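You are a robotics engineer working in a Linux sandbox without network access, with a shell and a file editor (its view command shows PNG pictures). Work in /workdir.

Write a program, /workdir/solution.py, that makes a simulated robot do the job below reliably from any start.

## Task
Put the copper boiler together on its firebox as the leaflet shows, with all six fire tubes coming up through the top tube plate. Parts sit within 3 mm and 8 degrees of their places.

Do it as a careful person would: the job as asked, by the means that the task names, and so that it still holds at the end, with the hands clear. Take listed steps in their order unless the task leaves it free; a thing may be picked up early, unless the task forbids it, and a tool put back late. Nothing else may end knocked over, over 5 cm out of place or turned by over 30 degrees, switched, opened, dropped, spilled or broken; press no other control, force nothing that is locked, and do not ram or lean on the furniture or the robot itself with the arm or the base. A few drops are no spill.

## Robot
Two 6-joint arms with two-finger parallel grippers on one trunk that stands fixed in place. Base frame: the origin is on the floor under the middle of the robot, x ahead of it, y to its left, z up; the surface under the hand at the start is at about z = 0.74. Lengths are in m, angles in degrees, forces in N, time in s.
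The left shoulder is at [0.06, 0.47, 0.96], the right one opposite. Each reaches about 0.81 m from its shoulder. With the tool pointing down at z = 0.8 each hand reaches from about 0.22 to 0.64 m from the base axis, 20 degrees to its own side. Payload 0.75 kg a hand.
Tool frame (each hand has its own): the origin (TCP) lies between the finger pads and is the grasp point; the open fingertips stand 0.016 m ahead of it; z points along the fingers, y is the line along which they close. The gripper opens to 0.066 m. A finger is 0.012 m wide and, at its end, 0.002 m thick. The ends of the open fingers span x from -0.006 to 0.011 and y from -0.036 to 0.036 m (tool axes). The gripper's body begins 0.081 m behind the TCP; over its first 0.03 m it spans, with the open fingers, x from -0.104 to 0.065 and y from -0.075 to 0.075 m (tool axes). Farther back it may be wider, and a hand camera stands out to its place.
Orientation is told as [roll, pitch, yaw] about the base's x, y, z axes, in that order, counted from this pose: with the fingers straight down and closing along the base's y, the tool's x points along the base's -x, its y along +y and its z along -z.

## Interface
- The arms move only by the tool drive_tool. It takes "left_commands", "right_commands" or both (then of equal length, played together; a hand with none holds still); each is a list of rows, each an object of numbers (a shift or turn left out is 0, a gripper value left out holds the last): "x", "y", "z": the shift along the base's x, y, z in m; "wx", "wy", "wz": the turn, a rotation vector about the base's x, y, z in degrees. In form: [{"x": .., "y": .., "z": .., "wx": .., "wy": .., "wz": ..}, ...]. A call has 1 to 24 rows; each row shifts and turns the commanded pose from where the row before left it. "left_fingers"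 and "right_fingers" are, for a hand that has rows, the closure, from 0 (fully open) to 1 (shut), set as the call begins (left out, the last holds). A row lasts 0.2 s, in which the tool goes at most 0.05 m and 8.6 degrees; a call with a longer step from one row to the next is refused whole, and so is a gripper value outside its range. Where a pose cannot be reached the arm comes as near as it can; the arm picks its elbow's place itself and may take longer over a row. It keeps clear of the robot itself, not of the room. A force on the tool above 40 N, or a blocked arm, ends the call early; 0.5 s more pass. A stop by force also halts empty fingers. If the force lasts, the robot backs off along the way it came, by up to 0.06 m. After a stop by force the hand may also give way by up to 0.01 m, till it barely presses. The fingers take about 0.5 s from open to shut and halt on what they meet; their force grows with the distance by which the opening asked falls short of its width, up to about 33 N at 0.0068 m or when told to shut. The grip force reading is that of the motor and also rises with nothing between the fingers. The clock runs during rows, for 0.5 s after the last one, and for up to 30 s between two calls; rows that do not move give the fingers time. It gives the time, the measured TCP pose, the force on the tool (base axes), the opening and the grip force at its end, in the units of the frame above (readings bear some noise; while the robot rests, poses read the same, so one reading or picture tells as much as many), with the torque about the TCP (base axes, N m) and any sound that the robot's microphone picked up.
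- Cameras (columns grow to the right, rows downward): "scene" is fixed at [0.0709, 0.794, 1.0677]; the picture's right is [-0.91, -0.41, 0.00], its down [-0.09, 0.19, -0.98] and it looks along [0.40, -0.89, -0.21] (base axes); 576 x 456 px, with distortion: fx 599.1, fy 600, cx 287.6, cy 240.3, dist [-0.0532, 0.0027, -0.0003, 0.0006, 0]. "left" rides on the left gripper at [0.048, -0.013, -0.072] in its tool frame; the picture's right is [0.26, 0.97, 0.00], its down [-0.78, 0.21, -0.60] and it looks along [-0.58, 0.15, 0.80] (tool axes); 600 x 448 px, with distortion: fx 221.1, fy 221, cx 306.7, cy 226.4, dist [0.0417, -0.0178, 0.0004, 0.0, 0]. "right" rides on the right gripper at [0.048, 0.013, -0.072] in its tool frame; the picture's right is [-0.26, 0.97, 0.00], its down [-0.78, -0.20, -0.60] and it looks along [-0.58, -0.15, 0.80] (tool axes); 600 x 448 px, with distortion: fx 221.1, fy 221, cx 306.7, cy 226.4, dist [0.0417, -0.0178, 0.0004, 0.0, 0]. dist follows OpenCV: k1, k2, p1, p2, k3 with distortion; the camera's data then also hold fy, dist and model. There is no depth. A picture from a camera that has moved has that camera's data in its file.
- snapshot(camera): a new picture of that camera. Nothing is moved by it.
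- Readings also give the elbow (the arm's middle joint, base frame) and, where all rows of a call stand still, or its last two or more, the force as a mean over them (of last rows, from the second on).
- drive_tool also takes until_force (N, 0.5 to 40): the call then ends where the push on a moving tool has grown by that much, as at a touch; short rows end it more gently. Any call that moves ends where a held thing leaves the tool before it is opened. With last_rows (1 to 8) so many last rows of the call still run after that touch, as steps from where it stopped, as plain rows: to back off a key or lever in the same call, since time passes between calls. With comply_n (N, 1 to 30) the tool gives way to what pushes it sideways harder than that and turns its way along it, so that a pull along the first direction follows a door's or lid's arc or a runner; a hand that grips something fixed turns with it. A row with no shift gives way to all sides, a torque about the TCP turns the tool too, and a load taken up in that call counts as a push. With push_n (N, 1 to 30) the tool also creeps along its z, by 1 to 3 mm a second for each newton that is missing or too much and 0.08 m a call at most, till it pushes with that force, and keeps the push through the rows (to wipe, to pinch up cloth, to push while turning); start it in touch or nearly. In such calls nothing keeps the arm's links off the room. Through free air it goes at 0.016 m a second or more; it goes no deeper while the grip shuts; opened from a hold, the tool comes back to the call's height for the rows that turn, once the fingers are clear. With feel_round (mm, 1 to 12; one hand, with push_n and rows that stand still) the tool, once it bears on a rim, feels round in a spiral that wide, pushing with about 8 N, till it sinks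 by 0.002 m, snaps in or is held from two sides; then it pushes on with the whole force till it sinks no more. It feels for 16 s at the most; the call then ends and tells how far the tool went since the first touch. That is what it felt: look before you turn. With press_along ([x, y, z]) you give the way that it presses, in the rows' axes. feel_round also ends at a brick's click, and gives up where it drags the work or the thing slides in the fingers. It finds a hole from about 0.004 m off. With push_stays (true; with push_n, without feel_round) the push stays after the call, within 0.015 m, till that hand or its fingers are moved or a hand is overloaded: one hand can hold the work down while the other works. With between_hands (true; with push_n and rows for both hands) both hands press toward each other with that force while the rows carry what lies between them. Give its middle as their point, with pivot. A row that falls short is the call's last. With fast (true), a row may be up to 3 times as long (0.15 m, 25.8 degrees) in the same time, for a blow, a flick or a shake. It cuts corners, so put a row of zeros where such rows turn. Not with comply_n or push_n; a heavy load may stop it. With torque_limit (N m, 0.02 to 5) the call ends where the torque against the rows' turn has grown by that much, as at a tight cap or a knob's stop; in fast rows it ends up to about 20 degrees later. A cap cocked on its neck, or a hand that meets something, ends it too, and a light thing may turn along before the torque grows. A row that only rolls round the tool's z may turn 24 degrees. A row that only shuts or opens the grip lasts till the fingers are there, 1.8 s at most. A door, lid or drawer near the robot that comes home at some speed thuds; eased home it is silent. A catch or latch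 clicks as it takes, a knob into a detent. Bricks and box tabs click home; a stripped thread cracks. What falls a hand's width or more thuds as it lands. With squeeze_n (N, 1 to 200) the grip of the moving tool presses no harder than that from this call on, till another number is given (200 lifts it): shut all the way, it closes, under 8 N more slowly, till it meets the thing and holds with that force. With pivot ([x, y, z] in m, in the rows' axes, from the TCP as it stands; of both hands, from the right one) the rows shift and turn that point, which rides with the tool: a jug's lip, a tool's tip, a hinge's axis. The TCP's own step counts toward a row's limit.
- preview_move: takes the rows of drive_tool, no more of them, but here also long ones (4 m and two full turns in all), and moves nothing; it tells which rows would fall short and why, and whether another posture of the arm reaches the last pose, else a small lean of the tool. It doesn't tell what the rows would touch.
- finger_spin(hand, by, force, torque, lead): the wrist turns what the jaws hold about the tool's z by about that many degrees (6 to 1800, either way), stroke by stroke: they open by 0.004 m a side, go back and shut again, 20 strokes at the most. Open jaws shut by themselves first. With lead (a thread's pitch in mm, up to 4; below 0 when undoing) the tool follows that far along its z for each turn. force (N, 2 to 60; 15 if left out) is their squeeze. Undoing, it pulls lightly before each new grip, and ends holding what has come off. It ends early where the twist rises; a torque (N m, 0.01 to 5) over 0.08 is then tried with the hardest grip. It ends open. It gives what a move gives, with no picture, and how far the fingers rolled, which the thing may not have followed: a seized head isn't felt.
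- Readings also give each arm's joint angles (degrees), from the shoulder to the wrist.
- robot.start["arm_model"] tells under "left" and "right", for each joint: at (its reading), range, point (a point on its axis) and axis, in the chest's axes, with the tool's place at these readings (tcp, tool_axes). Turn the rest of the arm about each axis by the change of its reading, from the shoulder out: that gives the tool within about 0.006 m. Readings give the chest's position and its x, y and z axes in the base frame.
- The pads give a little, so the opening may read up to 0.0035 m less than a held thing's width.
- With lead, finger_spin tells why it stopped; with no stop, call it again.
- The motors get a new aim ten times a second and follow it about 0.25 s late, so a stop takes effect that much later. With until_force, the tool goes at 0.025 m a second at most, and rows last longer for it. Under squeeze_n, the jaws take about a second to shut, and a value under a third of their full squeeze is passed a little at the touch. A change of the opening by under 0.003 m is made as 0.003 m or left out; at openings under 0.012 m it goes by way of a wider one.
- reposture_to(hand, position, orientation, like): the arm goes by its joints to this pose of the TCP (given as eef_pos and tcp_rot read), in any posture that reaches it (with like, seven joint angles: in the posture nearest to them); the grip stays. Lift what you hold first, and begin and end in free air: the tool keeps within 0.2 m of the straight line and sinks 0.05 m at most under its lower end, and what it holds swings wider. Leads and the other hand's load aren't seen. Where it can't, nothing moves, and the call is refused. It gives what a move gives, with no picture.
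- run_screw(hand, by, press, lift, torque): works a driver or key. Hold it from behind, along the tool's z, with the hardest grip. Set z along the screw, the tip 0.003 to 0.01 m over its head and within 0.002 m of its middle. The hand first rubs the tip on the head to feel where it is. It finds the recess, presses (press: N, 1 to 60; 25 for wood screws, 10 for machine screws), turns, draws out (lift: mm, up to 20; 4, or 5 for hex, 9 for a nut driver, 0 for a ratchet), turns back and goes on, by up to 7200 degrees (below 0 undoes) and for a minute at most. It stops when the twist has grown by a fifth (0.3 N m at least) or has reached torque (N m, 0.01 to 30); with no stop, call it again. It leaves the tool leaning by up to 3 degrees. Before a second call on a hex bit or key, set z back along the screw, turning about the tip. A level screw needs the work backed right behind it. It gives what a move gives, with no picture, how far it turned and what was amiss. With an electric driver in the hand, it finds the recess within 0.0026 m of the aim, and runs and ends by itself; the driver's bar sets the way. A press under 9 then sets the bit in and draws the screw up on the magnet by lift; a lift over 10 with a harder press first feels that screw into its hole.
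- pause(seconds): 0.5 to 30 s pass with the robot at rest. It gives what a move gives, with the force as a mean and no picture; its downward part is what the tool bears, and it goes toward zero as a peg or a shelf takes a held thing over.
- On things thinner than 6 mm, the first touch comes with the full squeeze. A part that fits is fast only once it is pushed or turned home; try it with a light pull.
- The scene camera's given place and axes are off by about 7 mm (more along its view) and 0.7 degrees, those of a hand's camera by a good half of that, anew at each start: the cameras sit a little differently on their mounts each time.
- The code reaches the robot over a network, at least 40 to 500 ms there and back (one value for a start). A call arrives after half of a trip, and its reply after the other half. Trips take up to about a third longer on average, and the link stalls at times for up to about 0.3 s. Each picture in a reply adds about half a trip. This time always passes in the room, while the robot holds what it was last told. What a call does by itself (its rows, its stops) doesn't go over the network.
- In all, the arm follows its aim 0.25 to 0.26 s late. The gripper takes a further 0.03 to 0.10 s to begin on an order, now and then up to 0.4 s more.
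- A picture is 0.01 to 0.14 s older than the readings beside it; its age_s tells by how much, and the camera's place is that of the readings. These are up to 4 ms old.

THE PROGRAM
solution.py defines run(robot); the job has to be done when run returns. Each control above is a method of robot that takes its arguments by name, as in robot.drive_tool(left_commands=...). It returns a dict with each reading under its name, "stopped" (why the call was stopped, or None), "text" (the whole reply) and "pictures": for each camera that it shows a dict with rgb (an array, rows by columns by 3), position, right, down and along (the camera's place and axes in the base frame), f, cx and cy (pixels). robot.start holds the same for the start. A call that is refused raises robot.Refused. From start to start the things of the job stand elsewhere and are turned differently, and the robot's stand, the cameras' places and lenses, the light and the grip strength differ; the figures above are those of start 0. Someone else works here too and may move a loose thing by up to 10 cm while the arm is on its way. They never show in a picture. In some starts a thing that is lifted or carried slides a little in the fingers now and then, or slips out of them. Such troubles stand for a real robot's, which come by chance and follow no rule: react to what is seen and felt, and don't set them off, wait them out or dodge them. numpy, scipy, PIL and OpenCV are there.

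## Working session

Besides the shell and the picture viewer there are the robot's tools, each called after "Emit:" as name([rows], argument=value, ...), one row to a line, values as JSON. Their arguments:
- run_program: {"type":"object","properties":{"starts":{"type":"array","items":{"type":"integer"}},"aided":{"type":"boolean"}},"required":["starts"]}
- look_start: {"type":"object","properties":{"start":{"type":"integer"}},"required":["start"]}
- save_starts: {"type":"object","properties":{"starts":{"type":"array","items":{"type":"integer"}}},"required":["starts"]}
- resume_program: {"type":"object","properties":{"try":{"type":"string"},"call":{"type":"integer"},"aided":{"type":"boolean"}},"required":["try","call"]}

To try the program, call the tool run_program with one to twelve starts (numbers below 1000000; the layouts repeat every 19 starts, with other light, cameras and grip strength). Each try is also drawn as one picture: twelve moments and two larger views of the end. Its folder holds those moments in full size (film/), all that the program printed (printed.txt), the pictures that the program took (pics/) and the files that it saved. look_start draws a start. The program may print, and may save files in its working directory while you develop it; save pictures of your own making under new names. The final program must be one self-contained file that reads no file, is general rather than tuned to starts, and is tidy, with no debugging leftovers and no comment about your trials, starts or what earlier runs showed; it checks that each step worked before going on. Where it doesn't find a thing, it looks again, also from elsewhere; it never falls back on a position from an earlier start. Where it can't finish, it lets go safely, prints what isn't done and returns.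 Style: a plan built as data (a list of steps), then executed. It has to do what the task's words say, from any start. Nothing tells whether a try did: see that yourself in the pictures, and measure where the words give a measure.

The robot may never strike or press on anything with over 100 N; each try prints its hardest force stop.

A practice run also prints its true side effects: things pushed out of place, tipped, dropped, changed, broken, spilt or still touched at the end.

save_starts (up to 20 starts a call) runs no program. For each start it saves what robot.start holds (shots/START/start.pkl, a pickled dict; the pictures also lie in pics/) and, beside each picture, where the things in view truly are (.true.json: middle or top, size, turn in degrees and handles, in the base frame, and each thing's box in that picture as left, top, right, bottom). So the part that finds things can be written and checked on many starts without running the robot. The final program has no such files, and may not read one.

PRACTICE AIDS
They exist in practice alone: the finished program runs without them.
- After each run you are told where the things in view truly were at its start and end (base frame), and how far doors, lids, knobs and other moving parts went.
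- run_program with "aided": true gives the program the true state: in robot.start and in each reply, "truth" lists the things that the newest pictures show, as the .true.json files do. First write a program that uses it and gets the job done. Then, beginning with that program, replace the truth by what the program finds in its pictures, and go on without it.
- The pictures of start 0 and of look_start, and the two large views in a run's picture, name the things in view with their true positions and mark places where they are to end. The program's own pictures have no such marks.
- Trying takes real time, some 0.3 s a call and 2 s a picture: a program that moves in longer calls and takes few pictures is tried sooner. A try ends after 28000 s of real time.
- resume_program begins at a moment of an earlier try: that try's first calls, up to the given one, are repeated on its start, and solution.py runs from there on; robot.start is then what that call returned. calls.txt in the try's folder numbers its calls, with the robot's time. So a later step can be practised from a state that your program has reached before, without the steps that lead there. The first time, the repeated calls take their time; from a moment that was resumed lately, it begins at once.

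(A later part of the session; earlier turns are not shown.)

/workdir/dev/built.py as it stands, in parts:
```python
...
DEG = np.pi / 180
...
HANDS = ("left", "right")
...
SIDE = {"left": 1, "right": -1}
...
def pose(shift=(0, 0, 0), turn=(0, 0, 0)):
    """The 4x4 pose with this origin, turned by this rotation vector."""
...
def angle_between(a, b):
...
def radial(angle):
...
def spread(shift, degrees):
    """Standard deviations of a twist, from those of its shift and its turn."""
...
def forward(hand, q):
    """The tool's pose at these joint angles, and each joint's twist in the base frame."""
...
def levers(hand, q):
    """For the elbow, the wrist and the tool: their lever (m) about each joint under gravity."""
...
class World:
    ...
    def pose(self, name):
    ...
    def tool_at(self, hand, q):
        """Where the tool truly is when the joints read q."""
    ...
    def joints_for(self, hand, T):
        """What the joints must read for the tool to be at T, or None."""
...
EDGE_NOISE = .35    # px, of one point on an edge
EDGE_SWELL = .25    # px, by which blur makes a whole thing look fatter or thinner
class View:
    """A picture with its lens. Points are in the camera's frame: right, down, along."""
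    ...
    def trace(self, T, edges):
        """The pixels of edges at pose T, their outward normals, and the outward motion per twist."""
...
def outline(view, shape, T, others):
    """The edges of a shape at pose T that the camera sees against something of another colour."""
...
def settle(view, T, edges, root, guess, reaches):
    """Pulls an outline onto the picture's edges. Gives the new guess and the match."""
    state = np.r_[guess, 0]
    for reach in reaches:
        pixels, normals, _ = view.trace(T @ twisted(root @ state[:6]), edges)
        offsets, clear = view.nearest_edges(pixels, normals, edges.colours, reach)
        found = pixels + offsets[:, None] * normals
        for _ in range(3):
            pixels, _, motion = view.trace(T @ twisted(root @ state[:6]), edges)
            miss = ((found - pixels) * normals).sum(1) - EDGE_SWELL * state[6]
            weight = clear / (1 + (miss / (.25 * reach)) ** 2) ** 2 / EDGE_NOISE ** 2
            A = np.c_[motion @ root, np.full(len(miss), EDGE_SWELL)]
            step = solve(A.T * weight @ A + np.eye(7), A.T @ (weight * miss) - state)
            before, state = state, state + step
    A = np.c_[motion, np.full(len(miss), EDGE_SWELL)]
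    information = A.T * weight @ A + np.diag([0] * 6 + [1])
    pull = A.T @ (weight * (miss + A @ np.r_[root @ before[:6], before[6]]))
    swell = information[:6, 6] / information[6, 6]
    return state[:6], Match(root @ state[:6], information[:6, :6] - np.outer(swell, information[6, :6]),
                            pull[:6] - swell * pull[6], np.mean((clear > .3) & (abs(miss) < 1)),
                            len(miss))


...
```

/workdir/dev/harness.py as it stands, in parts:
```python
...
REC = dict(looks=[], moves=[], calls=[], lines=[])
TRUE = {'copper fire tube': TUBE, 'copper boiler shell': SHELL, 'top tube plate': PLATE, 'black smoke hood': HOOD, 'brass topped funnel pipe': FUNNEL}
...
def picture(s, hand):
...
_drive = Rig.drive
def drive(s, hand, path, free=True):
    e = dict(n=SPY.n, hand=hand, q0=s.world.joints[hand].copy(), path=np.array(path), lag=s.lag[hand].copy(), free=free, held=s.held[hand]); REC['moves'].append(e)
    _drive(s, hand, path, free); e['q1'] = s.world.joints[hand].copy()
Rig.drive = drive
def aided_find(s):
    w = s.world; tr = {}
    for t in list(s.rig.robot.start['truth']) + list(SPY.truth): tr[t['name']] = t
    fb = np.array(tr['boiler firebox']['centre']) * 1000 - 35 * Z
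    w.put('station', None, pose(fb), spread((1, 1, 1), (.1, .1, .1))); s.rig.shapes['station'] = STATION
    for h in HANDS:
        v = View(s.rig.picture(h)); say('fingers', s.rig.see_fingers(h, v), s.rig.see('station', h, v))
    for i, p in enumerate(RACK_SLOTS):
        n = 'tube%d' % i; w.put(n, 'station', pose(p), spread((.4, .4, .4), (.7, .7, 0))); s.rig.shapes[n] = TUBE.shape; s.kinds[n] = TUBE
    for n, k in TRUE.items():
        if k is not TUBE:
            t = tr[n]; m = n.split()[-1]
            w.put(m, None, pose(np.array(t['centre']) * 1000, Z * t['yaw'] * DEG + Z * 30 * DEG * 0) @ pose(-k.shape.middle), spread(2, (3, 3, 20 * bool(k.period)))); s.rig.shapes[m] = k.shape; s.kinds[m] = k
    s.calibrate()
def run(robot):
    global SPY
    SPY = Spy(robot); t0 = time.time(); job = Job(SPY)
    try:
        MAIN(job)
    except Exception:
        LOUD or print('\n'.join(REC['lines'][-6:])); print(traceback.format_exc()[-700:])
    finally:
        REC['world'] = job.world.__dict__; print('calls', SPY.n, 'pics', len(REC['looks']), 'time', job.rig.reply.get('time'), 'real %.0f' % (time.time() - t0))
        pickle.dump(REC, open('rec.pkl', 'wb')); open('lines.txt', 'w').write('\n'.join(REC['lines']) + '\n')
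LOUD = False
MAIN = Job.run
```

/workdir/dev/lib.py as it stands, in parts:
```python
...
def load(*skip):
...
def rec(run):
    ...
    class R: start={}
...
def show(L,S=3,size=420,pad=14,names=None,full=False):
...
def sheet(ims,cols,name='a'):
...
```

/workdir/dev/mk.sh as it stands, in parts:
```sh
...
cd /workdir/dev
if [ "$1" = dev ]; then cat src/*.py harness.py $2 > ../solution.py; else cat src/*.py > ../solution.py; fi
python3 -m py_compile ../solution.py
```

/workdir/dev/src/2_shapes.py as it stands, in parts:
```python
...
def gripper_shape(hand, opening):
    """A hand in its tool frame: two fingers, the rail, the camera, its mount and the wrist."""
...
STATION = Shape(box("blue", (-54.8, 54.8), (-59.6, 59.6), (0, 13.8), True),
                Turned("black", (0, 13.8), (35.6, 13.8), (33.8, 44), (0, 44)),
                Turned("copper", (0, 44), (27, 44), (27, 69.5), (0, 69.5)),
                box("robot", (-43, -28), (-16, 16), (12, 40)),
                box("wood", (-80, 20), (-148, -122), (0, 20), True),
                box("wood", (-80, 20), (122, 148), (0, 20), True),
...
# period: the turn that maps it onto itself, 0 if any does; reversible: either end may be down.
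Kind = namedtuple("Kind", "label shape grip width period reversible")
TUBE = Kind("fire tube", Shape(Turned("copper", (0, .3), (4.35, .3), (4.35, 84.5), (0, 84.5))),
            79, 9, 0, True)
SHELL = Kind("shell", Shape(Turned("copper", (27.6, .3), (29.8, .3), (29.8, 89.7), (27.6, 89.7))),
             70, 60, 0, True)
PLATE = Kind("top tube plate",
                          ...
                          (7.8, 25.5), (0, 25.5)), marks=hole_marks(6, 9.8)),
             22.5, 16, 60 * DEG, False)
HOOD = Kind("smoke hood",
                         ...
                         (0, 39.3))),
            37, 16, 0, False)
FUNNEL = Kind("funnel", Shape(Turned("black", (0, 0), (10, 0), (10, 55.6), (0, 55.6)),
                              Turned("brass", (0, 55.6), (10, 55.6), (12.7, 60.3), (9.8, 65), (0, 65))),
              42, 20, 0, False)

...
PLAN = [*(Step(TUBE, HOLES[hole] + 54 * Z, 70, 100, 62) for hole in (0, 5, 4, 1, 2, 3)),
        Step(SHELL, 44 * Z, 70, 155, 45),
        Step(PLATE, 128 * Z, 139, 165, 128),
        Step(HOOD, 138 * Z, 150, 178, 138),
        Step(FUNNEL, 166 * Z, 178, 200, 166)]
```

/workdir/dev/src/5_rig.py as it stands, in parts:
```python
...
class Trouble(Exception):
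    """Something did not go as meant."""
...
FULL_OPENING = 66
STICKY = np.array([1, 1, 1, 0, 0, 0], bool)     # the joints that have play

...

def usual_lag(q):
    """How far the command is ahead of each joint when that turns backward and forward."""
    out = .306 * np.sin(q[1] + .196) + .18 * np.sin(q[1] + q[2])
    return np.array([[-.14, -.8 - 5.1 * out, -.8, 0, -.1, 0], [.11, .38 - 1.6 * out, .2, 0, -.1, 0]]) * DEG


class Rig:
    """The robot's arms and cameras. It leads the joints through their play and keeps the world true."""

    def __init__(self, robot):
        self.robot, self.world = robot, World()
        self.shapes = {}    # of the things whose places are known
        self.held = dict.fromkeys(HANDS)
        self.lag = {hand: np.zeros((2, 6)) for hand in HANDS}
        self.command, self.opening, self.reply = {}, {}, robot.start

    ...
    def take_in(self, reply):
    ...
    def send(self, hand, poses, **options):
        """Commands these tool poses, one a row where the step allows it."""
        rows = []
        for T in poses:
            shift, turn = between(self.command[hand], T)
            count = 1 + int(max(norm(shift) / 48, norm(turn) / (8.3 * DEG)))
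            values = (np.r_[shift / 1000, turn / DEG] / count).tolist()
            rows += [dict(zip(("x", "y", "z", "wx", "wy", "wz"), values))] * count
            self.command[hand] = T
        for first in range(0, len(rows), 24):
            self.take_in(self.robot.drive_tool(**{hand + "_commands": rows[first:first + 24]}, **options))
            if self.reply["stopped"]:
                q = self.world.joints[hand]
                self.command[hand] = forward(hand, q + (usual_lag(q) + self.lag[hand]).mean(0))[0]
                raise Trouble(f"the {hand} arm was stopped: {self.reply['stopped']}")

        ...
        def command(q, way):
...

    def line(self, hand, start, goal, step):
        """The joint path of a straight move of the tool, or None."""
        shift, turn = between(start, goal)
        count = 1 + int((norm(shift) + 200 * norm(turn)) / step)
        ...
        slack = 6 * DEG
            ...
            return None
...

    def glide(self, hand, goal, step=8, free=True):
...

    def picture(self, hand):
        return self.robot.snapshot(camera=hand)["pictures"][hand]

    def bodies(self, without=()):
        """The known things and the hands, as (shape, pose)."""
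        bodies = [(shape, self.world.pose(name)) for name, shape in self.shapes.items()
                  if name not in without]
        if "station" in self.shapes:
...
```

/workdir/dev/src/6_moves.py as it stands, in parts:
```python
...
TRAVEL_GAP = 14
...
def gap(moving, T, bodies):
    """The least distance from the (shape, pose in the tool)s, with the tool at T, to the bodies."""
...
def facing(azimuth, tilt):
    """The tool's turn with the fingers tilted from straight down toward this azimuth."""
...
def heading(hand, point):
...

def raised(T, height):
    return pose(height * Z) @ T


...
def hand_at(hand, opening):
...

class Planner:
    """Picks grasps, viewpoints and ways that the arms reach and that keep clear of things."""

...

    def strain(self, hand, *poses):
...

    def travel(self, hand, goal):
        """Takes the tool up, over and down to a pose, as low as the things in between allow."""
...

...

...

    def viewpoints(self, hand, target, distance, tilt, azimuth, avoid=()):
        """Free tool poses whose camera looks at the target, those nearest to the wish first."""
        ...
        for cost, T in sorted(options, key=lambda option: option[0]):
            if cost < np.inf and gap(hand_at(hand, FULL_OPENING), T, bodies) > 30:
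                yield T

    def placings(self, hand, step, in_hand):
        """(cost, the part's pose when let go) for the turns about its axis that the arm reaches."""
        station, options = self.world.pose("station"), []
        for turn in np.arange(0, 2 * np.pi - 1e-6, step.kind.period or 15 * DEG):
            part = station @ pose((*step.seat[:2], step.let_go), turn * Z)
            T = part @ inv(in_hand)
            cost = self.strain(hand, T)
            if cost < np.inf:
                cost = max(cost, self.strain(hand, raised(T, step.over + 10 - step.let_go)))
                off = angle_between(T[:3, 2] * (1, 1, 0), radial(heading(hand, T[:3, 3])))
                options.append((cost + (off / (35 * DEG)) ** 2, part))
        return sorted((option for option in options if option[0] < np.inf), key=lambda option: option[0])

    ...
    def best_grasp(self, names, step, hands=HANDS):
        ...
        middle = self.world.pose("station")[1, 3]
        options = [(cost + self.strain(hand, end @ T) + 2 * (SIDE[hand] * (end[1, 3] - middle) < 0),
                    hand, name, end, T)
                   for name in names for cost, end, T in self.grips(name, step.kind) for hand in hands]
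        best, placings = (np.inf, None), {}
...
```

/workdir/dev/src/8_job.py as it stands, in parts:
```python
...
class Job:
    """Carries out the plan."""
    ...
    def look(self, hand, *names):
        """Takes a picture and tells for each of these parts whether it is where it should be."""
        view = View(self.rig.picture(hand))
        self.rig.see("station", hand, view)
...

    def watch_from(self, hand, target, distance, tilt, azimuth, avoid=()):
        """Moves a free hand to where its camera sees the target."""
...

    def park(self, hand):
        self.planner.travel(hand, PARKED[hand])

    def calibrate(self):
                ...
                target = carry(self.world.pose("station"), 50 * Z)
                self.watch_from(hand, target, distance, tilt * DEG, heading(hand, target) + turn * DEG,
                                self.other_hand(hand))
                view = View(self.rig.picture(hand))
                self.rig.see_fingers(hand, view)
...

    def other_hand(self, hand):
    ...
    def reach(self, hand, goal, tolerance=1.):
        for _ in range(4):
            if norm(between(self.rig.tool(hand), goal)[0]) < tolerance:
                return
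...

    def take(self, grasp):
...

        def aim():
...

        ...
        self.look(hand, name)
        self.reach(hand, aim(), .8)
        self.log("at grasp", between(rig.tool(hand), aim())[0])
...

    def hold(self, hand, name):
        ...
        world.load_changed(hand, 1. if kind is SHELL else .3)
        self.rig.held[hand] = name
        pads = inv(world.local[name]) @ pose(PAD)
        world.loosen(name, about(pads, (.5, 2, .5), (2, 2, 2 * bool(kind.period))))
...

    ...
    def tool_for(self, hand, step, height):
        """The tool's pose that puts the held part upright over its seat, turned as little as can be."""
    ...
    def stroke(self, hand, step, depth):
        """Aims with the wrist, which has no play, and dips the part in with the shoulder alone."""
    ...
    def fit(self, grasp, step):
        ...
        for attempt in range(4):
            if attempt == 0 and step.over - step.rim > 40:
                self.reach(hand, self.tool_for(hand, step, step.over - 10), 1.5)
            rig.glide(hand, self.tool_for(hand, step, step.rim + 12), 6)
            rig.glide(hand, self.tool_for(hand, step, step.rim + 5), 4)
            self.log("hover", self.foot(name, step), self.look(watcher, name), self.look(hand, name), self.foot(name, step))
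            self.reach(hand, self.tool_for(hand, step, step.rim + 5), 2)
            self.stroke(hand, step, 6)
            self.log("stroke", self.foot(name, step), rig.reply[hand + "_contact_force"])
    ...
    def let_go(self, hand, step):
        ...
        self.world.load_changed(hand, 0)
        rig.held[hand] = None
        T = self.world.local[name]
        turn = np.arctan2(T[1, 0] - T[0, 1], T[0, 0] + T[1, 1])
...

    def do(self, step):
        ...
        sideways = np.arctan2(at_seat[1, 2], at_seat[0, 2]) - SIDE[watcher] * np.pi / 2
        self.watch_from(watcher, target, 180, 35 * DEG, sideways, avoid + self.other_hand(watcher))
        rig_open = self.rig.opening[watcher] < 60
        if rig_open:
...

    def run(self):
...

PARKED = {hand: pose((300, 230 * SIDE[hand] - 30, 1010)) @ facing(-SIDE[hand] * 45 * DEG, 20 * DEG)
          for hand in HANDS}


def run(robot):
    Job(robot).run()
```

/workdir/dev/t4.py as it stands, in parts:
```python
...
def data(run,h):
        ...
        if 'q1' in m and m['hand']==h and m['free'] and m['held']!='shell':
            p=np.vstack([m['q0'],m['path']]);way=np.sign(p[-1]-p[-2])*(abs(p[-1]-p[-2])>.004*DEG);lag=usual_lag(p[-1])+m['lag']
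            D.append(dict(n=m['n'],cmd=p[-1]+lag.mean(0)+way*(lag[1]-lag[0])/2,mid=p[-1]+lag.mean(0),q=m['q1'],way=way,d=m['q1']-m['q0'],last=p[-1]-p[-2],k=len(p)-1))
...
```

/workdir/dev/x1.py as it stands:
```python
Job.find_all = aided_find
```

```bash
cd /workdir/dev; python3 - <<'EOF'
import re
def sub(f,a,b,cnt=1):
    s=open(f).read();assert a in s,(f,a);open(f,'w').write(s.replace(a,b,cnt))
def subre(f,a,z,b):
    s=open(f).read();i=s.index(a);j=s.index(z,i);open(f,'w').write(s[:i]+b+s[j:])
f='src/5_rig.py'
subre(f,'def usual_lag','class Rig','''def usual_lag(hand, q, weight):
    """How far the command is ahead of each joint when that turns backward and forward."""
    elbow, wrist, tool = levers(hand, q)
    sag = np.array([0, .24 - .67 * elbow[1] - .46 * wrist[1] - 2.42 * tool[1],
                    -.52 + 1.5 * (tool[2] - wrist[2]), -3.6 * tool[3], -3.1 * tool[4], 0])
    play = np.array([.14, .63 + 1.17 * wrist[1], .36, .03, .05, .05])
    return (sag - weight * GIVE * tool + np.outer((-1, 1), play)) * DEG


''')
sub(f,'STICKY =','GIVE = np.array([0, .6, .4, 1.5, 1, 0])     # degrees per N m\nSTICKY =')
sub(f,'''                q = self.world.joints[hand]
                self.command[hand] = forward(hand, q + (usual_lag(q) + self.lag[hand]).mean(0))[0]
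''','''                self.command[hand] = self.command_for(hand, self.world.joints[hand], 0)
''')
subre(f,'    def drive(','    def line(','''    def command_for(self, hand, q, way):
        """The commanded pose that brings the joints to q as they turn these ways, or leaves them there."""
        back, ahead = usual_lag(hand, q, self.weight[hand]) + self.lag[hand]
        return forward(hand, q + (ahead + back) / 2 + way * (ahead - back) / 2)[0]

    def drive(self, hand, path, free=True):
        """Leads the joints along a path, then eases the command so that they stay.

        In free air, what the joints miss their aim by corrects their lag.
        """
        path = np.vstack([self.world.joints[hand], path])
        ways = np.sign(np.diff(path, axis=0)) * (abs(np.diff(path, axis=0)) > .004 * DEG)
        poses = [self.command_for(hand, q, way) for q, way in zip(path[1:], ways)]
        self.send(hand, poses + poses[-1:] * 3 + [self.command_for(hand, path[-1], 0)])
        if free:
            miss = np.clip(path[-1] - self.world.joints[hand], -DEG, DEG)
            share = np.where(STICKY, abs(ways[-1]) * (.3 + .15 * np.outer((-1, 1), ways[-1])), .2)
            self.lag[hand] += share * miss

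''')
sub(f,'        self.lag = {','        self.weight = dict.fromkeys(HANDS, 0)\n        self.lag = {')
sub(f,'''    def picture(self, hand):
        return self.robot.snapshot(camera=hand)["pictures"][hand]
''','''    def picture(self, hand):
        return self.robot.snapshot(camera=hand)["pictures"][hand]

    def view(self, hand):
        self.views[hand] = View(self.picture(hand))
        return self.views[hand]
''')
sub(f,'self.command, self.opening, self.reply = {}, {}, robot.start','self.command, self.opening, self.views, self.reply = {}, {}, {}, robot.start')
f='src/2_shapes.py'
sub(f,'"label shape grip width period reversible"','"label shape grip width period reversible weight"')
sub(f,'79, 9, 0, True)','79, 9, 0, True, .15)');sub(f,'70, 60, 0, True)','70, 60, 0, True, 2)');sub(f,'60 * DEG, False)','60 * DEG, False, .7)');sub(f,'37, 16, 0, False)','37, 16, 0, False, .5)');sub(f,'42, 20, 0, False)','42, 20, 0, False, .3)')
f='src/6_moves.py'
subre(f,'    def travel(','    def viewpoints(','''    def lift(self, hand, T, height):
        """Joint poses from T straight up to this height, or as far as the arm reaches."""
        path = [self.world.joints_for(hand, T)]
        for rise in np.arange(12, height - T[2, 3] + 12, 12):
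            q = self.world.joints_for(hand, raised(T, rise))
            if strain(q) == np.inf:
                break
            path.append(q)
        return path

    def way(self, hand, start, goal):
        """Joint paths up, over and down between two tool poses, as low as the things allow, or None."""
        rig, part = self.rig, self.rig.held[hand]
        moving = hand_at(hand, rig.opening[hand])
        moving += [(rig.shapes[part], self.world.local[part])] if part else []
        bodies = rig.bodies(without=[hand, part])
        ends = [(T[:3, 3], gap(moving, T, bodies) - 1.5) for T in (start, goal)]

        def free(q):
            T = self.world.tool_at(hand, q)
            needed = min(TRAVEL_GAP, *(room + .4 * norm((T[:3, 3] - end)[:2]) for end, room in ends))
            return gap(moving, T, bodies) > needed

        if self.world.joints_for(hand, goal) is None:
            return None
        for height in np.arange(min(start[2, 3], goal[2, 3]), 1130, 12):
            up, down = self.lift(hand, start, height), self.lift(hand, goal, height)[::-1]
            a, b = up[-1], down[0]
            count = 2 + int(norm((b - a) * (500, 500, 400, 150, 200, 100)) / 22)
            over = list(a + (b - a) * (.5 - .5 * np.cos(np.linspace(0, np.pi, count + 1)[1:, None])))
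            if all(map(free, over[2::4] + over + up[1:] + down[1:])):
                return [path for path in (up[1:], over, down[1:]) if path]
        return None

    def travel(self, hand, goal):
        """Takes the tool to a pose, by way of its parking place if there is no other."""
        start = self.rig.tool(hand)
        legs = [self.way(hand, start, goal)]
        if not legs[0]:
            legs = [self.way(hand, start, PARKED[hand]), self.way(hand, PARKED[hand], goal)]
        if not all(legs):
            raise Trouble(f"the {hand} hand has no free way")
        for path in itertools.chain(*legs):
            self.rig.drive(hand, path)

''')
sub(f,'''            if cost < np.inf and gap(hand_at(hand, FULL_OPENING), T, bodies) > 30:
                yield T
''','''            if cost < np.inf and gap(hand_at(hand, FULL_OPENING), T, bodies) > 30:
                yield cost, T

    def doubt_after(self, watcher, T, kind, part, others):
        """How unsure (mm) a held part's foot stays after a picture with the watcher's tool at T."""
        to_camera, view = inv(T @ self.world.local[watcher + " camera"]), self.rig.views[watcher]
        others = [(shape, to_camera @ at) for shape, at in others + [(gripper_shape(watcher, FULL_OPENING), T)]]
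        edges = outline(view, kind.shape, to_camera @ part, others)
        rows = np.c_[view.trace(to_camera @ part, edges)[2], np.full(len(edges.points), EDGE_SWELL)]
        cov = inv(rows.T @ rows / EDGE_NOISE ** 2 + np.diag(np.r_[spread(1, 2), 1] ** -2.))
        return np.sqrt(np.trace(cov[:3, :3]) / 3)
''')
sub(f,'''        options = [(cost + self.strain(hand, end @ T) + 2 * (SIDE[hand] * (end[1, 3] - middle) < 0),
                    hand, name, end, T)
''','''        options = [(cost + self.strain(hand, end @ T) + (aside(hand, end @ T) / (70 * DEG)) ** 2
                    + 2 * (SIDE[hand] * (end[1, 3] - middle) < 0), hand, name, end, T)
''')
sub(f,'''                off = angle_between(T[:3, 2] * (1, 1, 0), radial(heading(hand, T[:3, 3])))
                options.append((cost + (off / (35 * DEG)) ** 2, part))''','''                options.append((cost + (aside(hand, T) / (35 * DEG)) ** 2, part))''')
sub(f,'def raised(','''def aside(hand, T):
    """By how much the hand's back, seen from above, points past the arm's own heading."""
    return angle_between((T[:3, 2] - T[:3, 0]) * (1, 1, 0), radial(heading(hand, T[:3, 3])))


def raised(''')
sub(f,'class Planner','''PARKED = {hand: pose((300, 230 * SIDE[hand] - 30, 1010)) @ facing(-SIDE[hand] * 45 * DEG, 20 * DEG)
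          for hand in HANDS}


class Planner''')
f='src/8_job.py'
subre(f,'PARKED = {','def run(robot)','')
s=open(f).read().replace('View(self.rig.picture(hand))','self.rig.view(hand)');open(f,'w').write(s)
subre(f,'    def watch_from(','    def park(','''    def watch_from(self, hand, viewpoints):
        """Moves a free hand to the first of these (cost, pose)s that it has a way to."""
        for _, T in itertools.islice(viewpoints, 6):
            try:
                return self.planner.travel(hand, T)
            except Trouble:
                continue
        raise Trouble(f"the {hand} hand finds no place to look from")

''')
sub(f,'''                self.watch_from(hand, target, distance, tilt * DEG, heading(hand, target) + turn * DEG,
                                self.other_hand(hand))
''','''                self.watch_from(hand, self.planner.viewpoints(
                    hand, target, distance, tilt * DEG, heading(hand, target) + turn * DEG, self.other_hand(hand)))
''')
sub(f,'''        self.watch_from(watcher, target, 180, 35 * DEG, sideways, avoid + self.other_hand(watcher))
''','''        hover = raised(grasp.place, step.rim + 8 - step.let_go)
        others = self.rig.bodies(without=[*HANDS, grasp.name]) + [(shape, hover @ inv(grasp.in_hand))]
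        avoid += [(step.kind.shape, raised(grasp.place, step.over - step.let_go))]
        options = self.planner.viewpoints(watcher, target, 180, 35 * DEG, sideways, avoid + self.other_hand(watcher))
        options = [(cost + 12 * self.planner.doubt_after(watcher, T, step.kind, hover, others), T)
                   for cost, T in itertools.islice(options, 25)]
        self.watch_from(watcher, sorted(options, key=lambda option: option[0]))
''')
sub(f,'for _ in range(4):\n            if norm(between','for _ in range(3):\n            if norm(between')
sub(f,'self.reach(hand, aim(), .8)','self.reach(hand, aim(), 1.3)')
sub(f,'self.rig.held[hand] = name\n','self.rig.held[hand], self.rig.weight[hand] = name, kind.weight\n')
sub(f,'rig.held[hand] = None\n','rig.held[hand], rig.weight[hand] = None, 0\n')
sub(f,'self.stroke(hand, step, 6)','self.stroke(hand, step, 8)')
sub(f,'''            if attempt == 0 and step.over - step.rim > 40:
                self.reach(hand, self.tool_for(hand, step, step.over - 10), 1.5)
            rig.glide(hand, self.tool_for(hand, step, step.rim + 12), 6)
            rig.glide(hand, self.tool_for(hand, step, step.rim + 5), 4)
''','''            if attempt == 0 and step.over - step.rim > 40:
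                self.reach(hand, self.tool_for(hand, step, step.over - 8), 1.5)
            rig.glide(hand, self.tool_for(hand, step, step.rim + 6), 5)
''')
sub(f,'self.reach(hand, self.tool_for(hand, step, step.rim + 5), 2)','self.reach(hand, self.tool_for(hand, step, step.rim + 6), 3)')
f='harness.py'
sub(f,"lag=s.lag[hand].copy(), free","lag=s.lag[hand].copy(), full=usual_lag(hand, path[-1], s.weight[hand]) + s.lag[hand], free")
sub(f,'def aided_find','''_do = Job.do
def do(s, step):
    st = lambda o, skip: copy.deepcopy({k: v for k, v in o.__dict__.items() if k not in skip})
    REC.setdefault('marks', {})[SPY.n] = dict(step=[i for i, p in enumerate(PLAN) if p is step][0], world=st(s.world, ()), rig=st(s.rig, ('robot', 'world', 'shapes', 'views', 'reply')), kinds={n: k.label for n, k in s.kinds.items()}, names=list(s.rig.shapes), done={n: [i for i, p in enumerate(PLAN) if p is d][0] for n, d in s.done.items()})
    return _do(s, step)
Job.do = do
def restore(job, run, n):
    import glob
    m = pickle.load(open(glob.glob('/workdir/runs/%s*/rec.pkl' % run)[0], 'rb'))['marks'][n]; K = {k.label: k for k in TRUE.values()}; SPY.n = n
    job.world.__dict__.update(m['world']); job.rig.__dict__.update(m['rig']); job.kinds.update({n: K[l] for n, l in m['kinds'].items()})
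    job.rig.shapes.update({n: STATION if n == 'station' else job.kinds[n].shape for n in m['names']}); job.done.update({n: PLAN[i] for n, i in m['done'].items()})
    job.rig.take_in(SPY.pause(seconds=.5))
    for h in HANDS: job.rig.view(h)
    return m['step']
def aided_find''')
sub(f,'View(s.rig.picture(h))','s.rig.view(h)')
sub(f,"open('lines.txt', 'w').write('\\n'.join(REC['lines']) + '\\n')","open('lines.txt', 'w').write('\\n'.join(REC['lines']).replace('np.True_', 'T').replace('np.False_', 'F').replace('True', 'T').replace('False', 'F') + '\\n')")
sub('t4.py',"lag=usual_lag(p[-1])+m['lag']","lag=m['full']")
EOF
./mk.sh dev x1.py
```

```text
(no output)
```

Emit:
run_program(starts=[4,9], aided=true)

```text
start 4: the program ran to its end; ended at 386 s after 213 calls; force stops 0; side effects: boiler tube0 is still touched; picture: runs/010_start4/film.png
truly, at the start (base frame, m): copper fire tube middle [0.371, 0.052, 0.795], turned -90.0 degrees; copper fire tube middle [0.371, -0.218, 0.795], turned -90.0 degrees; copper fire tube middle [0.405, 0.052, 0.795], turned -90.0 degrees; copper fire tube middle [0.405, -0.218, 0.795], turned -90.0 degrees; copper fire tube middle [0.439, 0.052, 0.795], turned -90.0 degrees; copper fire tube middle [0.439, -0.218, 0.795], turned -90.0 degrees; copper boiler shell middle [0.503, 0.209, 0.794], turned 94.0 degrees; top tube plate middle [0.343, -0.395, 0.762], turned -39.0 degrees; black smoke hood middle [0.464, -0.382, 0.769], turned 165.0 degrees; brass topped funnel pipe middle [0.395, 0.177, 0.781], turned 70.0 degrees; boiler firebox middle [0.435, -0.083, 0.784], turned -90.0 degrees; boiler kit board middle [0.385, -0.083, 0.754], turned -90.0 degrees; boiler leaflet middle [0.648, -0.134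, 0.873], turned -90.0 degrees
truly, at the end (base frame, m): copper fire tube middle [0.419, -0.092, 0.87], turned -60.0 degrees; copper fire tube middle [0.435, -0.102, 0.845], turned -121.0 degrees; copper fire tube middle [0.419, -0.074, 0.845], turned -120.0 degrees; copper fire tube middle [0.451, -0.092, 0.845], turned -42.0 degrees; copper fire tube middle [0.435, -0.064, 0.845], turned -135.0 degrees; copper fire tube middle [0.451, -0.074, 0.845], turned -56.0 degrees; copper boiler shell middle [0.503, 0.209, 0.794], turned 94.0 degrees; top tube plate middle [0.343, -0.395, 0.762], turned -39.0 degrees; black smoke hood middle [0.464, -0.382, 0.769], turned 165.0 degrees; brass topped funnel pipe middle [0.395, 0.177, 0.781], turned 70.0 degrees; boiler firebox middle [0.435, -0.083, 0.784], turned -90.0 degrees; boiler kit board middle [0.385, -0.083, 0.754], turned -90.0 degrees; boiler leaflet middle [0.648, -0.134, 0.873], turned -90.0 degrees
[202] hover [  0.1   0.9  74.9] [np.True_] [np.True_] [-0.1  0.9 74.7]
[203] stroke [ 0.3 -0.9 70.0] [-6.3, 8.2, -2.0]
[205] seen [np.True_] [np.True_] [ 0.6 -0.9 70.1]
[209] hover [  0.6   0.0  74.0] [np.True_] [np.True_] [ 0.6 -0.0 74.0]
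[210] stroke [  0.2   0.4  69.0] [-5.5, 7.5, -2.1]
[212] seen [np.True_] [np.True_] [-0.1  0.6 68.8]
Traceback (most recent call last):
  File "solution.py", line 1322, in run
    MAIN(job)
    ~~~~^^^^^
  File "solution.py", line 1243, in run
    self.do(step)
    ~~~~~~~^^^^^^
  File "solution.py", line 1294, in do
    return _do(s, step)
  File "solution.py", line 1237, in do
    self.fit(grasp, step)
    ~~~~~~~~^^^^^^^^^^^^^
  File "solution.py", line 1197, in fit
    raise Trouble(f"the {step.kind.label} does not go in")
<run_path>.Trouble: the fire tube does not go in

calls 213 pics 92 time 386.0 real 174

start 9: the program ran to its end; ended at 704 s after 346 calls; force stops 0; side effects: none; picture: runs/010_start9/film.png
truly, at the start (base frame, m): copper fire tube middle [0.321, 0.102, 0.795], turned -90.0 degrees; copper fire tube middle [0.321, -0.168, 0.795], turned -90.0 degrees; copper fire tube middle [0.355, 0.102, 0.795], turned -90.0 degrees; copper fire tube middle [0.355, -0.168, 0.795], turned -90.0 degrees; copper fire tube middle [0.389, 0.102, 0.795], turned -90.0 degrees; copper fire tube middle [0.389, -0.168, 0.795], turned -90.0 degrees; copper boiler shell middle [0.389, 0.275, 0.794], turned 93.0 degrees; top tube plate middle [0.323, -0.297, 0.762], turned 178.0 degrees; black smoke hood middle [0.429, -0.334, 0.769], turned -24.0 degrees; brass topped funnel pipe middle [0.322, 0.243, 0.781], turned -26.0 degrees; boiler firebox middle [0.385, -0.033, 0.784], turned -90.0 degrees; boiler kit board middle [0.335, -0.033, 0.754], turned -90.0 degrees; boiler leaflet middle [0.593, -0.016, 0.873], turned -90.0 degrees
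truly, at the end (base frame, m): copper boiler shell middle [0.385, -0.033, 0.838], turned 106.0 degrees; top tube plate middle [0.384, -0.034, 0.89], turned 91.0 degrees; black smoke hood middle [0.384, -0.034, 0.907], turned -29.0 degrees; brass topped funnel pipe middle [0.384, -0.034, 0.946], turned -105.0 degrees; boiler firebox middle [0.385, -0.033, 0.784], turned -90.0 degrees; boiler kit board middle [0.335, -0.033, 0.754], turned -90.0 degrees; boiler leaflet middle [0.593, -0.016, 0.873], turned -90.0 degrees
calls 346 pics 142 time 703.8 real 305
```

```bash
cd /workdir/runs; for d in 010*; do echo $d; grep -c stroke $d/lines.txt; sed -n '/STEP shell/,$p' $d/lines.txt; done
```

```text
010_start4
9
010_start9
13
[212] STEP shell left 20.1
[223] at grasp [-0.9  0.1  0.6]
[224] opening 59.5 33.2
[231] over [T] [T] [  0.9  -1.7 162.1]
[235] hover [ 2.3 -1.5 81.2] [T] [T] [ 2.4 -1.4 80.5]
[237] stroke [-0.6  0.8 64.4] [0.5, 1.0, -3.9]
[239] seen [T] [T] [-0.2  0.4 64.4]
[240] deep [ 0.3 -1.9 45.0] [4.5, -6.6, -2.4]
[244] placed [T] [T] [ 0.1 -0.2 43.8]
[244] STEP plate right 29.8
[256] at grasp [-0.0  0.1 -1.2]
[257] opening 15.0 33.2
[264] over [T] [T] [ -1.2  -0.4 164.5]
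[267] hover [ -1.2   1.6 143.7] [T] [T] [ -1.0   1.3 143.7]
[268] stroke [ -1.5  -0.7 133.2] [-3.5, -4.7, -4.0]
[270] seen [T] [T] [ -1.2  -0.6 133.5]
[271] deep [ -0.2   0.2 128.7] [-2.2, -3.4, -3.3]
[275] placed [T] [T] [ -0.2   0.2 128.2]
[275] STEP hood right 19.7
[285] at grasp [-0.4 -0.1 -0.1]
[286] opening 14.9 33.4
[293] over [T] [T] [   0.9    0.1  179.7]
[296] hover [ -1.4  -1.1 156.5] [T] [T] [ -1.3  -0.1 156.5]
[297] stroke [ -0.9  -1.0 143.2] [-0.1, -0.6, -2.1]
[299] seen [T] [F] [ -0.5  -1.5 139.9]
[300] deep [ -0.5  -0.2 135.3] [4.9, 5.5, 0.0]
[304] placed [T] [T] [ -0.4  -0.4 137.9]
[304] STEP pipe left 30.1
[315] at grasp [-0.9 -0.4 -0.4]
[316] opening 20.4 33.6
[323] over [T] [T] [  1.0  -1.8 203.2]
[326] hover [ -2.1  -0.9 182.9] [T] [T] [ -2.5  -0.5 182.1]
[328] stroke [  0.4  -1.2 176.8] [-0.9, 0.0, -0.4]
[330] seen [T] [T] [ -0.4   0.2 177.2]
[334] hover [ -1.4   0.4 183.2] [T] [T] [ -0.3  -0.9 183.6]
[335] stroke [ -0.5   0.6 172.0] [-1.5, 0.9, -3.3]
[337] seen [T] [T] [ -1.6   2.2 172.2]
[338] deep [ -1.3   0.3 165.9] [-3.3, 3.5, -1.9]
[342] placed [T] [T] [ -2.5   1.3 168.0]
```

```bash
cd /workdir/dev; sed -n '/STEP tube0/,$p' ../runs/010_start4/lines.txt; grep -h stroke ../runs/010_start9/lines.txt | head -8; python3 - <<'EOF'
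from lib import *
A=rec('010_start4');B=rec('010_start9');g=lambda R,n:min(R['looks'],key=lambda L:abs(L['n']-n))
sheet([show(g(A,n),size=340,pad=40) for n in (204,205,211,212)]+[show(g(B,n),size=340) for n in (230,234,263,264,269,274,292,293,299,303,322,341)],4)
EOF
```

```text
[80] STEP tube0 right 19.9
[89] at grasp [-0.5  0.3  0.4]
[90] opening 7.7 32.4
[95] over [T] [T] [  0.0  -1.6 100.9]
[98] hover [-0.8 -1.1 75.5] [T] [T] [-1.2 -1.5 75.3]
[99] stroke [-0.7 -0.4 64.8] [0.5, 1.4, -0.5]
[101] seen [T] [None] [-0.5 -0.4 65.0]
[102] deep [  0.4   0.0  60.5] [2.7, 2.6, 0.4]
[106] placed [T] [None] [-0.2 -0.2 54.0]
[106] STEP tube5 left 29.9
[117] at grasp [ 0.6  0.4 -0.7]
[118] opening 7.5 33.5
[123] over [T] [None] [   2.7    0.1  100.7]
[126] hover [ 0.6 -0.4 76.3] [T] [None] [ 0.6 -0.8 76.5]
[127] stroke [-0.3  1.6 64.3] [-2.4, 3.6, -2.0]
[129] seen [None] [None] [-0.5  1.6 64.3]
[130] deep [-0.3  0.8 60.0] [-4.5, 7.0, -1.8]
[134] placed [None] [None] [-0.0  0.0 54.0]
[134] STEP tube4 left 29.9
[143] at grasp [ 0.3 -0.3 -0.0]
[144] opening 7.7 32.9
[151] over [T] [T] [   0.2    0.0  104.0]
[154] hover [  0.1   0.2  75.3] [T] [None] [ 0.4 -0.0 75.5]
[155] stroke [  0.1   0.2  63.9] [6.0, -9.1, 1.0]
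[157] seen [T] [None] [  0.1   0.1  63.5]
[158] deep [-0.2  0.4 59.0] [0.2, 0.5, -2.5]
[162] placed [T] [None] [  0.1   0.0  52.9]
[162] STEP tube3 left 30.0
[175] at grasp [ 0.5 -0.4 -0.9]
[176] opening 7.5 33.2
[184] over [T] [T] [ -0.2   1.4 102.5]
[187] hover [ 1.1 -0.0 77.1] [T] [T] [-0.1 -0.4 76.5]
[188] stroke [-0.8  0.3 67.8] [-3.6, 7.2, -2.5]
[190] seen [T] [T] [-0.3  0.5 67.7]
[194] hover [  0.8   1.2  72.7] [T] [T] [  0.9   1.4  72.5]
[196] stroke [ 0.4 -0.7 70.3] [-6.4, 9.1, -2.1]
[198] seen [T] [T] [ 0.3 -0.5 70.2]
[202] hover [  0.1   0.9  74.9] [T] [T] [-0.1  0.9 74.7]
[203] stroke [ 0.3 -0.9 70.0] [-6.3, 8.2, -2.0]
[205] seen [T] [T] [ 0.6 -0.9 70.1]
[209] hover [  0.6   0.0  74.0] [T] [T] [ 0.6 -0.0 74.0]
[210] stroke [  0.2   0.4  69.0] [-5.5, 7.5, -2.1]
[212] seen [T] [T] [-0.1  0.6 68.8]
[45] stroke [-0.7  1.3 65.3] [-2.0, 3.3, -3.5]
[74] stroke [-0.9 -0.5 63.7] [-0.9, -1.7, -1.6]
[102] stroke [-0.9 -1.4 63.8] [-3.6, -4.6, -2.3]
[130] stroke [  0.0   0.3  68.7] [3.0, -3.9, 1.9]
[137] stroke [-0.1  0.7 68.7] [-0.9, 0.3, 0.0]
[144] stroke [-0.0  0.6 66.0] [0.4, -1.0, 0.1]
[174] stroke [-0.8 -1.4 60.0] [1.5, 1.7, -1.2]
[205] stroke [-1.2  1.0 62.6] [3.9, -6.2, 0.5]
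```

View /workdir/v/a.png

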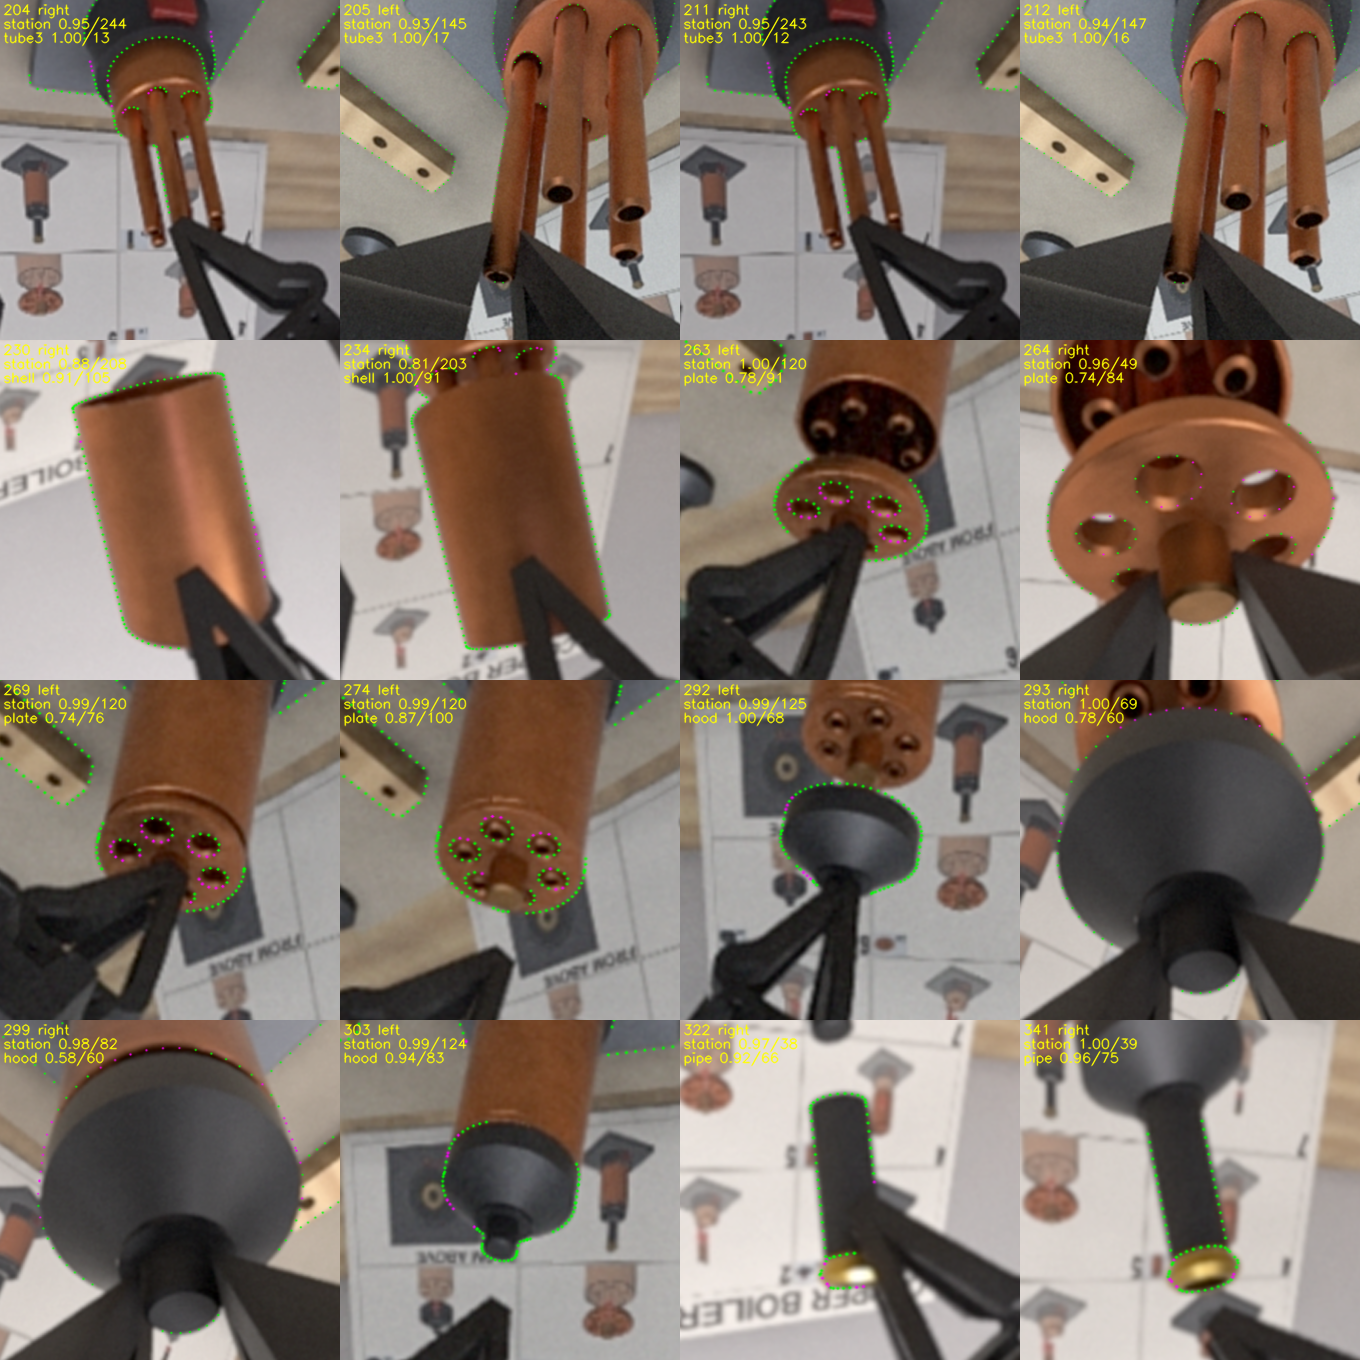

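```bash
cd /workdir/dev; cat > t8.py <<'EOF'
from lib import *
for run in sys.argv[1:]:
    R=rec(run);print(run)
    for m in R['moves']:
        if 'q1' in m and len(m['path'])==5 and not m['free'] and np.ptp(m['path'][:,0])==0:
            h=m['hand'];line=[l for l in R['lines'] if l.startswith('[%d] stroke'%(m['n']+1))]
            print(m['n'],h[0],m['held'],'d2=%.2f'%((m['path'][-1]-m['q0'])[1]/DEG),'miss',(m['path'][-1]-m['q1'])/DEG,'lag+ %.2f'%(m['lag'][1,1]/DEG),line[0].split('stroke')[1] if line else '')
    for m in R['moves']:
        if 'q1' in m and m['held'] in('shell','plate','hood','pipe') and m['free'] and run.endswith('9'): print(m['n'],m['held'],len(m['path']),'d',(m['path'][-1]-m['q0'])[:3]/DEG,'miss',(m['path'][-1]-m['q1'])/DEG,'lag',m['lag'].mean(0)[1:5]/DEG)
EOF
python3 t8.py 010_start4 010_start9;python3 t7.py 010_start4 010_start9 007 2>&1 | tail -7
```

```text
010_start4
46 r tube2 d2=1.42 miss [-0.00  0.08  0.06 -0.08 -0.00 -0.00] lag+ -0.09  [-1.3 -0.9 63.1] [-1.2, -0.6, -1.9]
72 r tube1 d2=1.50 miss [ 0.04 -0.02  0.13 -0.10 -0.02  0.26] lag+ 0.01  [-1.0 -1.0 62.6] [-1.2, 0.0, -1.0]
98 r tube0 d2=1.55 miss [-0.07  0.28  0.02  0.10  0.13  0.05] lag+ -0.02  [-0.7 -0.4 64.8] [0.5, 1.4, -0.5]
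126 l tube5 d2=1.29 miss [ 0.04  0.50 -0.61  0.02  0.54 -0.00] lag+ -0.09  [-0.3  1.6 64.3] [-2.4, 3.6, -2.0]
154 l tube4 d2=1.22 miss [ 0.04  0.42 -0.64  0.06  0.91 -0.25] lag+ -0.16  [  0.1   0.2  63.9] [6.0, -9.1, 1.0]
187 l tube3 d2=1.28 miss [-0.08  0.55 -0.10  0.14  0.05 -0.32] lag+ -0.34  [-0.8  0.3 67.8] [-3.6, 7.2, -2.5]
195 l tube3 d2=1.18 miss [ 0.03  0.49  0.43 -0.10 -0.20  0.12] lag+ -0.36  [ 0.4 -0.7 70.3] [-6.4, 9.1, -2.1]
202 l tube3 d2=1.16 miss [ 0.01  0.38  0.57 -0.04 -0.29 -0.16] lag+ -0.34  [ 0.3 -0.9 70.0] [-6.3, 8.2, -2.0]
209 l tube3 d2=1.06 miss [ 0.02  0.60  0.01  0.04 -0.02 -0.08] lag+ -0.38  [  0.2   0.4  69.0] [-5.5, 7.5, -2.1]
010_start9
44 l tube5 d2=1.39 miss [ 0.01  0.42 -0.19 -0.00  0.12  0.06] lag+ -0.33  [-0.7  1.3 65.3] [-2.0, 3.3, -3.5]
73 r tube2 d2=1.56 miss [-0.08  0.16  0.02  0.07  0.14  0.04] lag+ -0.12  [-0.9 -0.5 63.7] [-0.9, -1.7, -1.6]
101 r tube1 d2=1.73 miss [-0.02  0.12  0.15  0.10 -0.15 -0.16] lag+ -0.04  [-0.9 -1.4 63.8] [-3.6, -4.6, -2.3]
129 l tube4 d2=1.39 miss [-0.02  0.65 -0.00  0.09  0.04  0.05] lag+ -0.09  [  0.0   0.3  68.7] [3.0, -3.9, 1.9]
136 l tube4 d2=1.37 miss [ 0.05  0.58  0.18 -0.07 -0.25  0.19] lag+ -0.09  [-0.1  0.7 68.7] [-0.9, 0.3, 0.0]
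143 l tube4 d2=1.56 miss [-0.03  0.25  0.27  0.15 -0.15 -0.02] lag+ -0.04  [-0.0  0.6 66.0] [0.4, -1.0, 0.1]
173 r tube0 d2=1.49 miss [ 0.00 -0.35  0.23  0.03 -0.02  0.09] lag+ 0.08  [-0.8 -1.4 60.0] [1.5, 1.7, -1.2]
204 l tube3 d2=1.35 miss [ 0.02  0.04 -0.00 -0.16  0.11 -0.03] lag+ -0.10  [-1.2  1.0 62.6] [3.9, -6.2, 0.5]
236 l shell d2=1.53 miss [ 0.01  0.13  0.18 -0.03 -0.09 -0.08] lag+ 0.19  [-0.6  0.8 64.4] [0.5, 1.0, -3.9]
267 r plate d2=1.38 miss [-0.10  0.27 -0.01 -0.00 -0.17 -0.02] lag+ -0.00  [ -1.5  -0.7 133.2] [-3.5, -4.7, -4.0]
296 r hood d2=1.57 miss [-0.08  0.35 -0.40  0.19  0.34 -0.24] lag+ -0.16  [ -0.9  -1.0 143.2] [-0.1, -0.6, -2.1]
327 l pipe d2=1.47 miss [ 0.00  0.57  0.00 -0.18  0.36  0.20] lag+ -0.50  [  0.4  -1.2 176.8] [-0.9, 0.0, -0.4]
334 l pipe d2=1.29 miss [ 0.02  0.28 -0.16 -0.09  0.12 -0.08] lag+ -0.48  [ -0.5   0.6 172.0] [-1.5, 0.9, -3.3]
224 shell 6 d [-0.04 -4.34 -1.32] miss [ 0.10  0.35 -0.49 -0.25  0.21  0.04] lag [-0.55  0.27  0.02  0.33]
226 shell 7 d [-0.00 -9.46 -6.84] miss [-0.19  0.73 -0.73 -0.09  0.11 -0.00] lag [-0.45  0.12 -0.03  0.37]
227 shell 31 d [ 34.18  38.06 -65.66] miss [ 0.06  0.62  0.09 -0.09  0.07 -0.05] lag [-0.23 -0.10 -0.04  0.39]
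231 shell 3 d [ 0.12  0.09  2.59] miss [-0.11  0.03 -0.23  0.26  0.37 -0.10] lag [-0.04 -0.07 -0.06  0.41]
232 shell 15 d [-0.08  2.17  9.63] miss [-0.03  0.36  0.21  0.34  0.13 -0.23] lag [-0.03 -0.14 -0.01  0.48]
235 shell 1 d [-0.02  0.38  0.02] miss [ 0.03  0.38 -0.48 -0.15  0.35 -0.01] lag [ 0.07 -0.08  0.06  0.51]
257 plate 6 d [ 0.02 -5.21 -0.19] miss [-0.10 -0.24  0.10 -0.26  0.26  0.18] lag [ 0.06  0.19  0.15 -0.34]
259 plate 10 d [  0.00 -16.56  -6.54] miss [-0.19  0.14  0.17 -0.16  0.15 -0.24] lag [-0.01  0.22  0.10 -0.29]
260 plate 28 d [ 42.73  21.64 -34.10] miss [-0.09  0.08 -0.11 -0.18  0.02  0.06] lag [ 0.03  0.27  0.06 -0.26]
264 plate 5 d [ 0.06  0.93  2.83] miss [-0.20 -0.19  0.03  0.13  0.16 -0.30] lag [ 0.05  0.24  0.03 -0.26]
286 hood 6 d [-0.00 -4.51 -0.68] miss [-0.06 -0.05 -0.00 -0.17  0.30  0.24] lag [-0.18  0.27 -0.00 -0.10]
288 hood 5 d [-0.00 -7.77 -3.10] miss [-0.10  0.17 -0.45  0.08  0.64 -0.17] lag [-0.20  0.27 -0.03 -0.05]
289 hood 24 d [ 40.32  16.22 -43.28] miss [ 0.00  0.01  0.28  0.08 -0.09 -0.02] lag [-0.15  0.13 -0.02  0.08]
293 hood 5 d [ 0.13  0.66  3.55] miss [-0.06  0.19 -0.16  0.03 -0.25  0.13] lag [-0.14  0.22 -0.00  0.07]
316 pipe 6 d [ 0.29 -5.36 -0.49] miss [ 0.08  0.06 -0.02  0.27  0.05 -0.27] lag [-0.68  0.32  0.31  0.25]
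318 pipe 8 d [  0.00 -13.81  -5.76] miss [-0.06  0.10 -0.28 -0.12  0.06 -0.11] lag [-0.66  0.31  0.37  0.26]
319 pipe 25 d [ -4.56  29.25 -57.84] miss [ 0.13  0.68 -0.25 -0.37  0.34  0.48] lag [-0.63  0.23  0.34  0.27]
323 pipe 8 d [ 0.05 -3.11 10.42] miss [-0.07 -0.05 -0.12 -0.63  0.10  0.78] lag [-0.43  0.15  0.27  0.34]
326 pipe 2 d [-0.13 -1.40  2.85] miss [-0.02  0.15 -0.13 -0.13  0.15  0.16] lag [-0.44  0.12  0.15  0.36]
331 pipe 2 d [ 0.03 -0.32  1.36] miss [-0.02  0.18 -0.46 -0.29  0.30  0.23] lag [-0.40  0.08  0.12  0.39]
  File "/workdir/dev/t7.py", line 3, in <module>
    sets=[(run,h,data(run,h)[1]) for run in sys.argv[1:] for h in HANDS]
                 ~~~~^^^^^^^
  File "/workdir/dev/t4.py", line 6, in data
    p=np.vstack([m['q0'],m['path']]);way=np.sign(p[-1]-p[-2])*(abs(p[-1]-p[-2])>.004*DEG);lag=m['full']
                                                                                              ~^^^^^^^^
KeyError: 'full'
```

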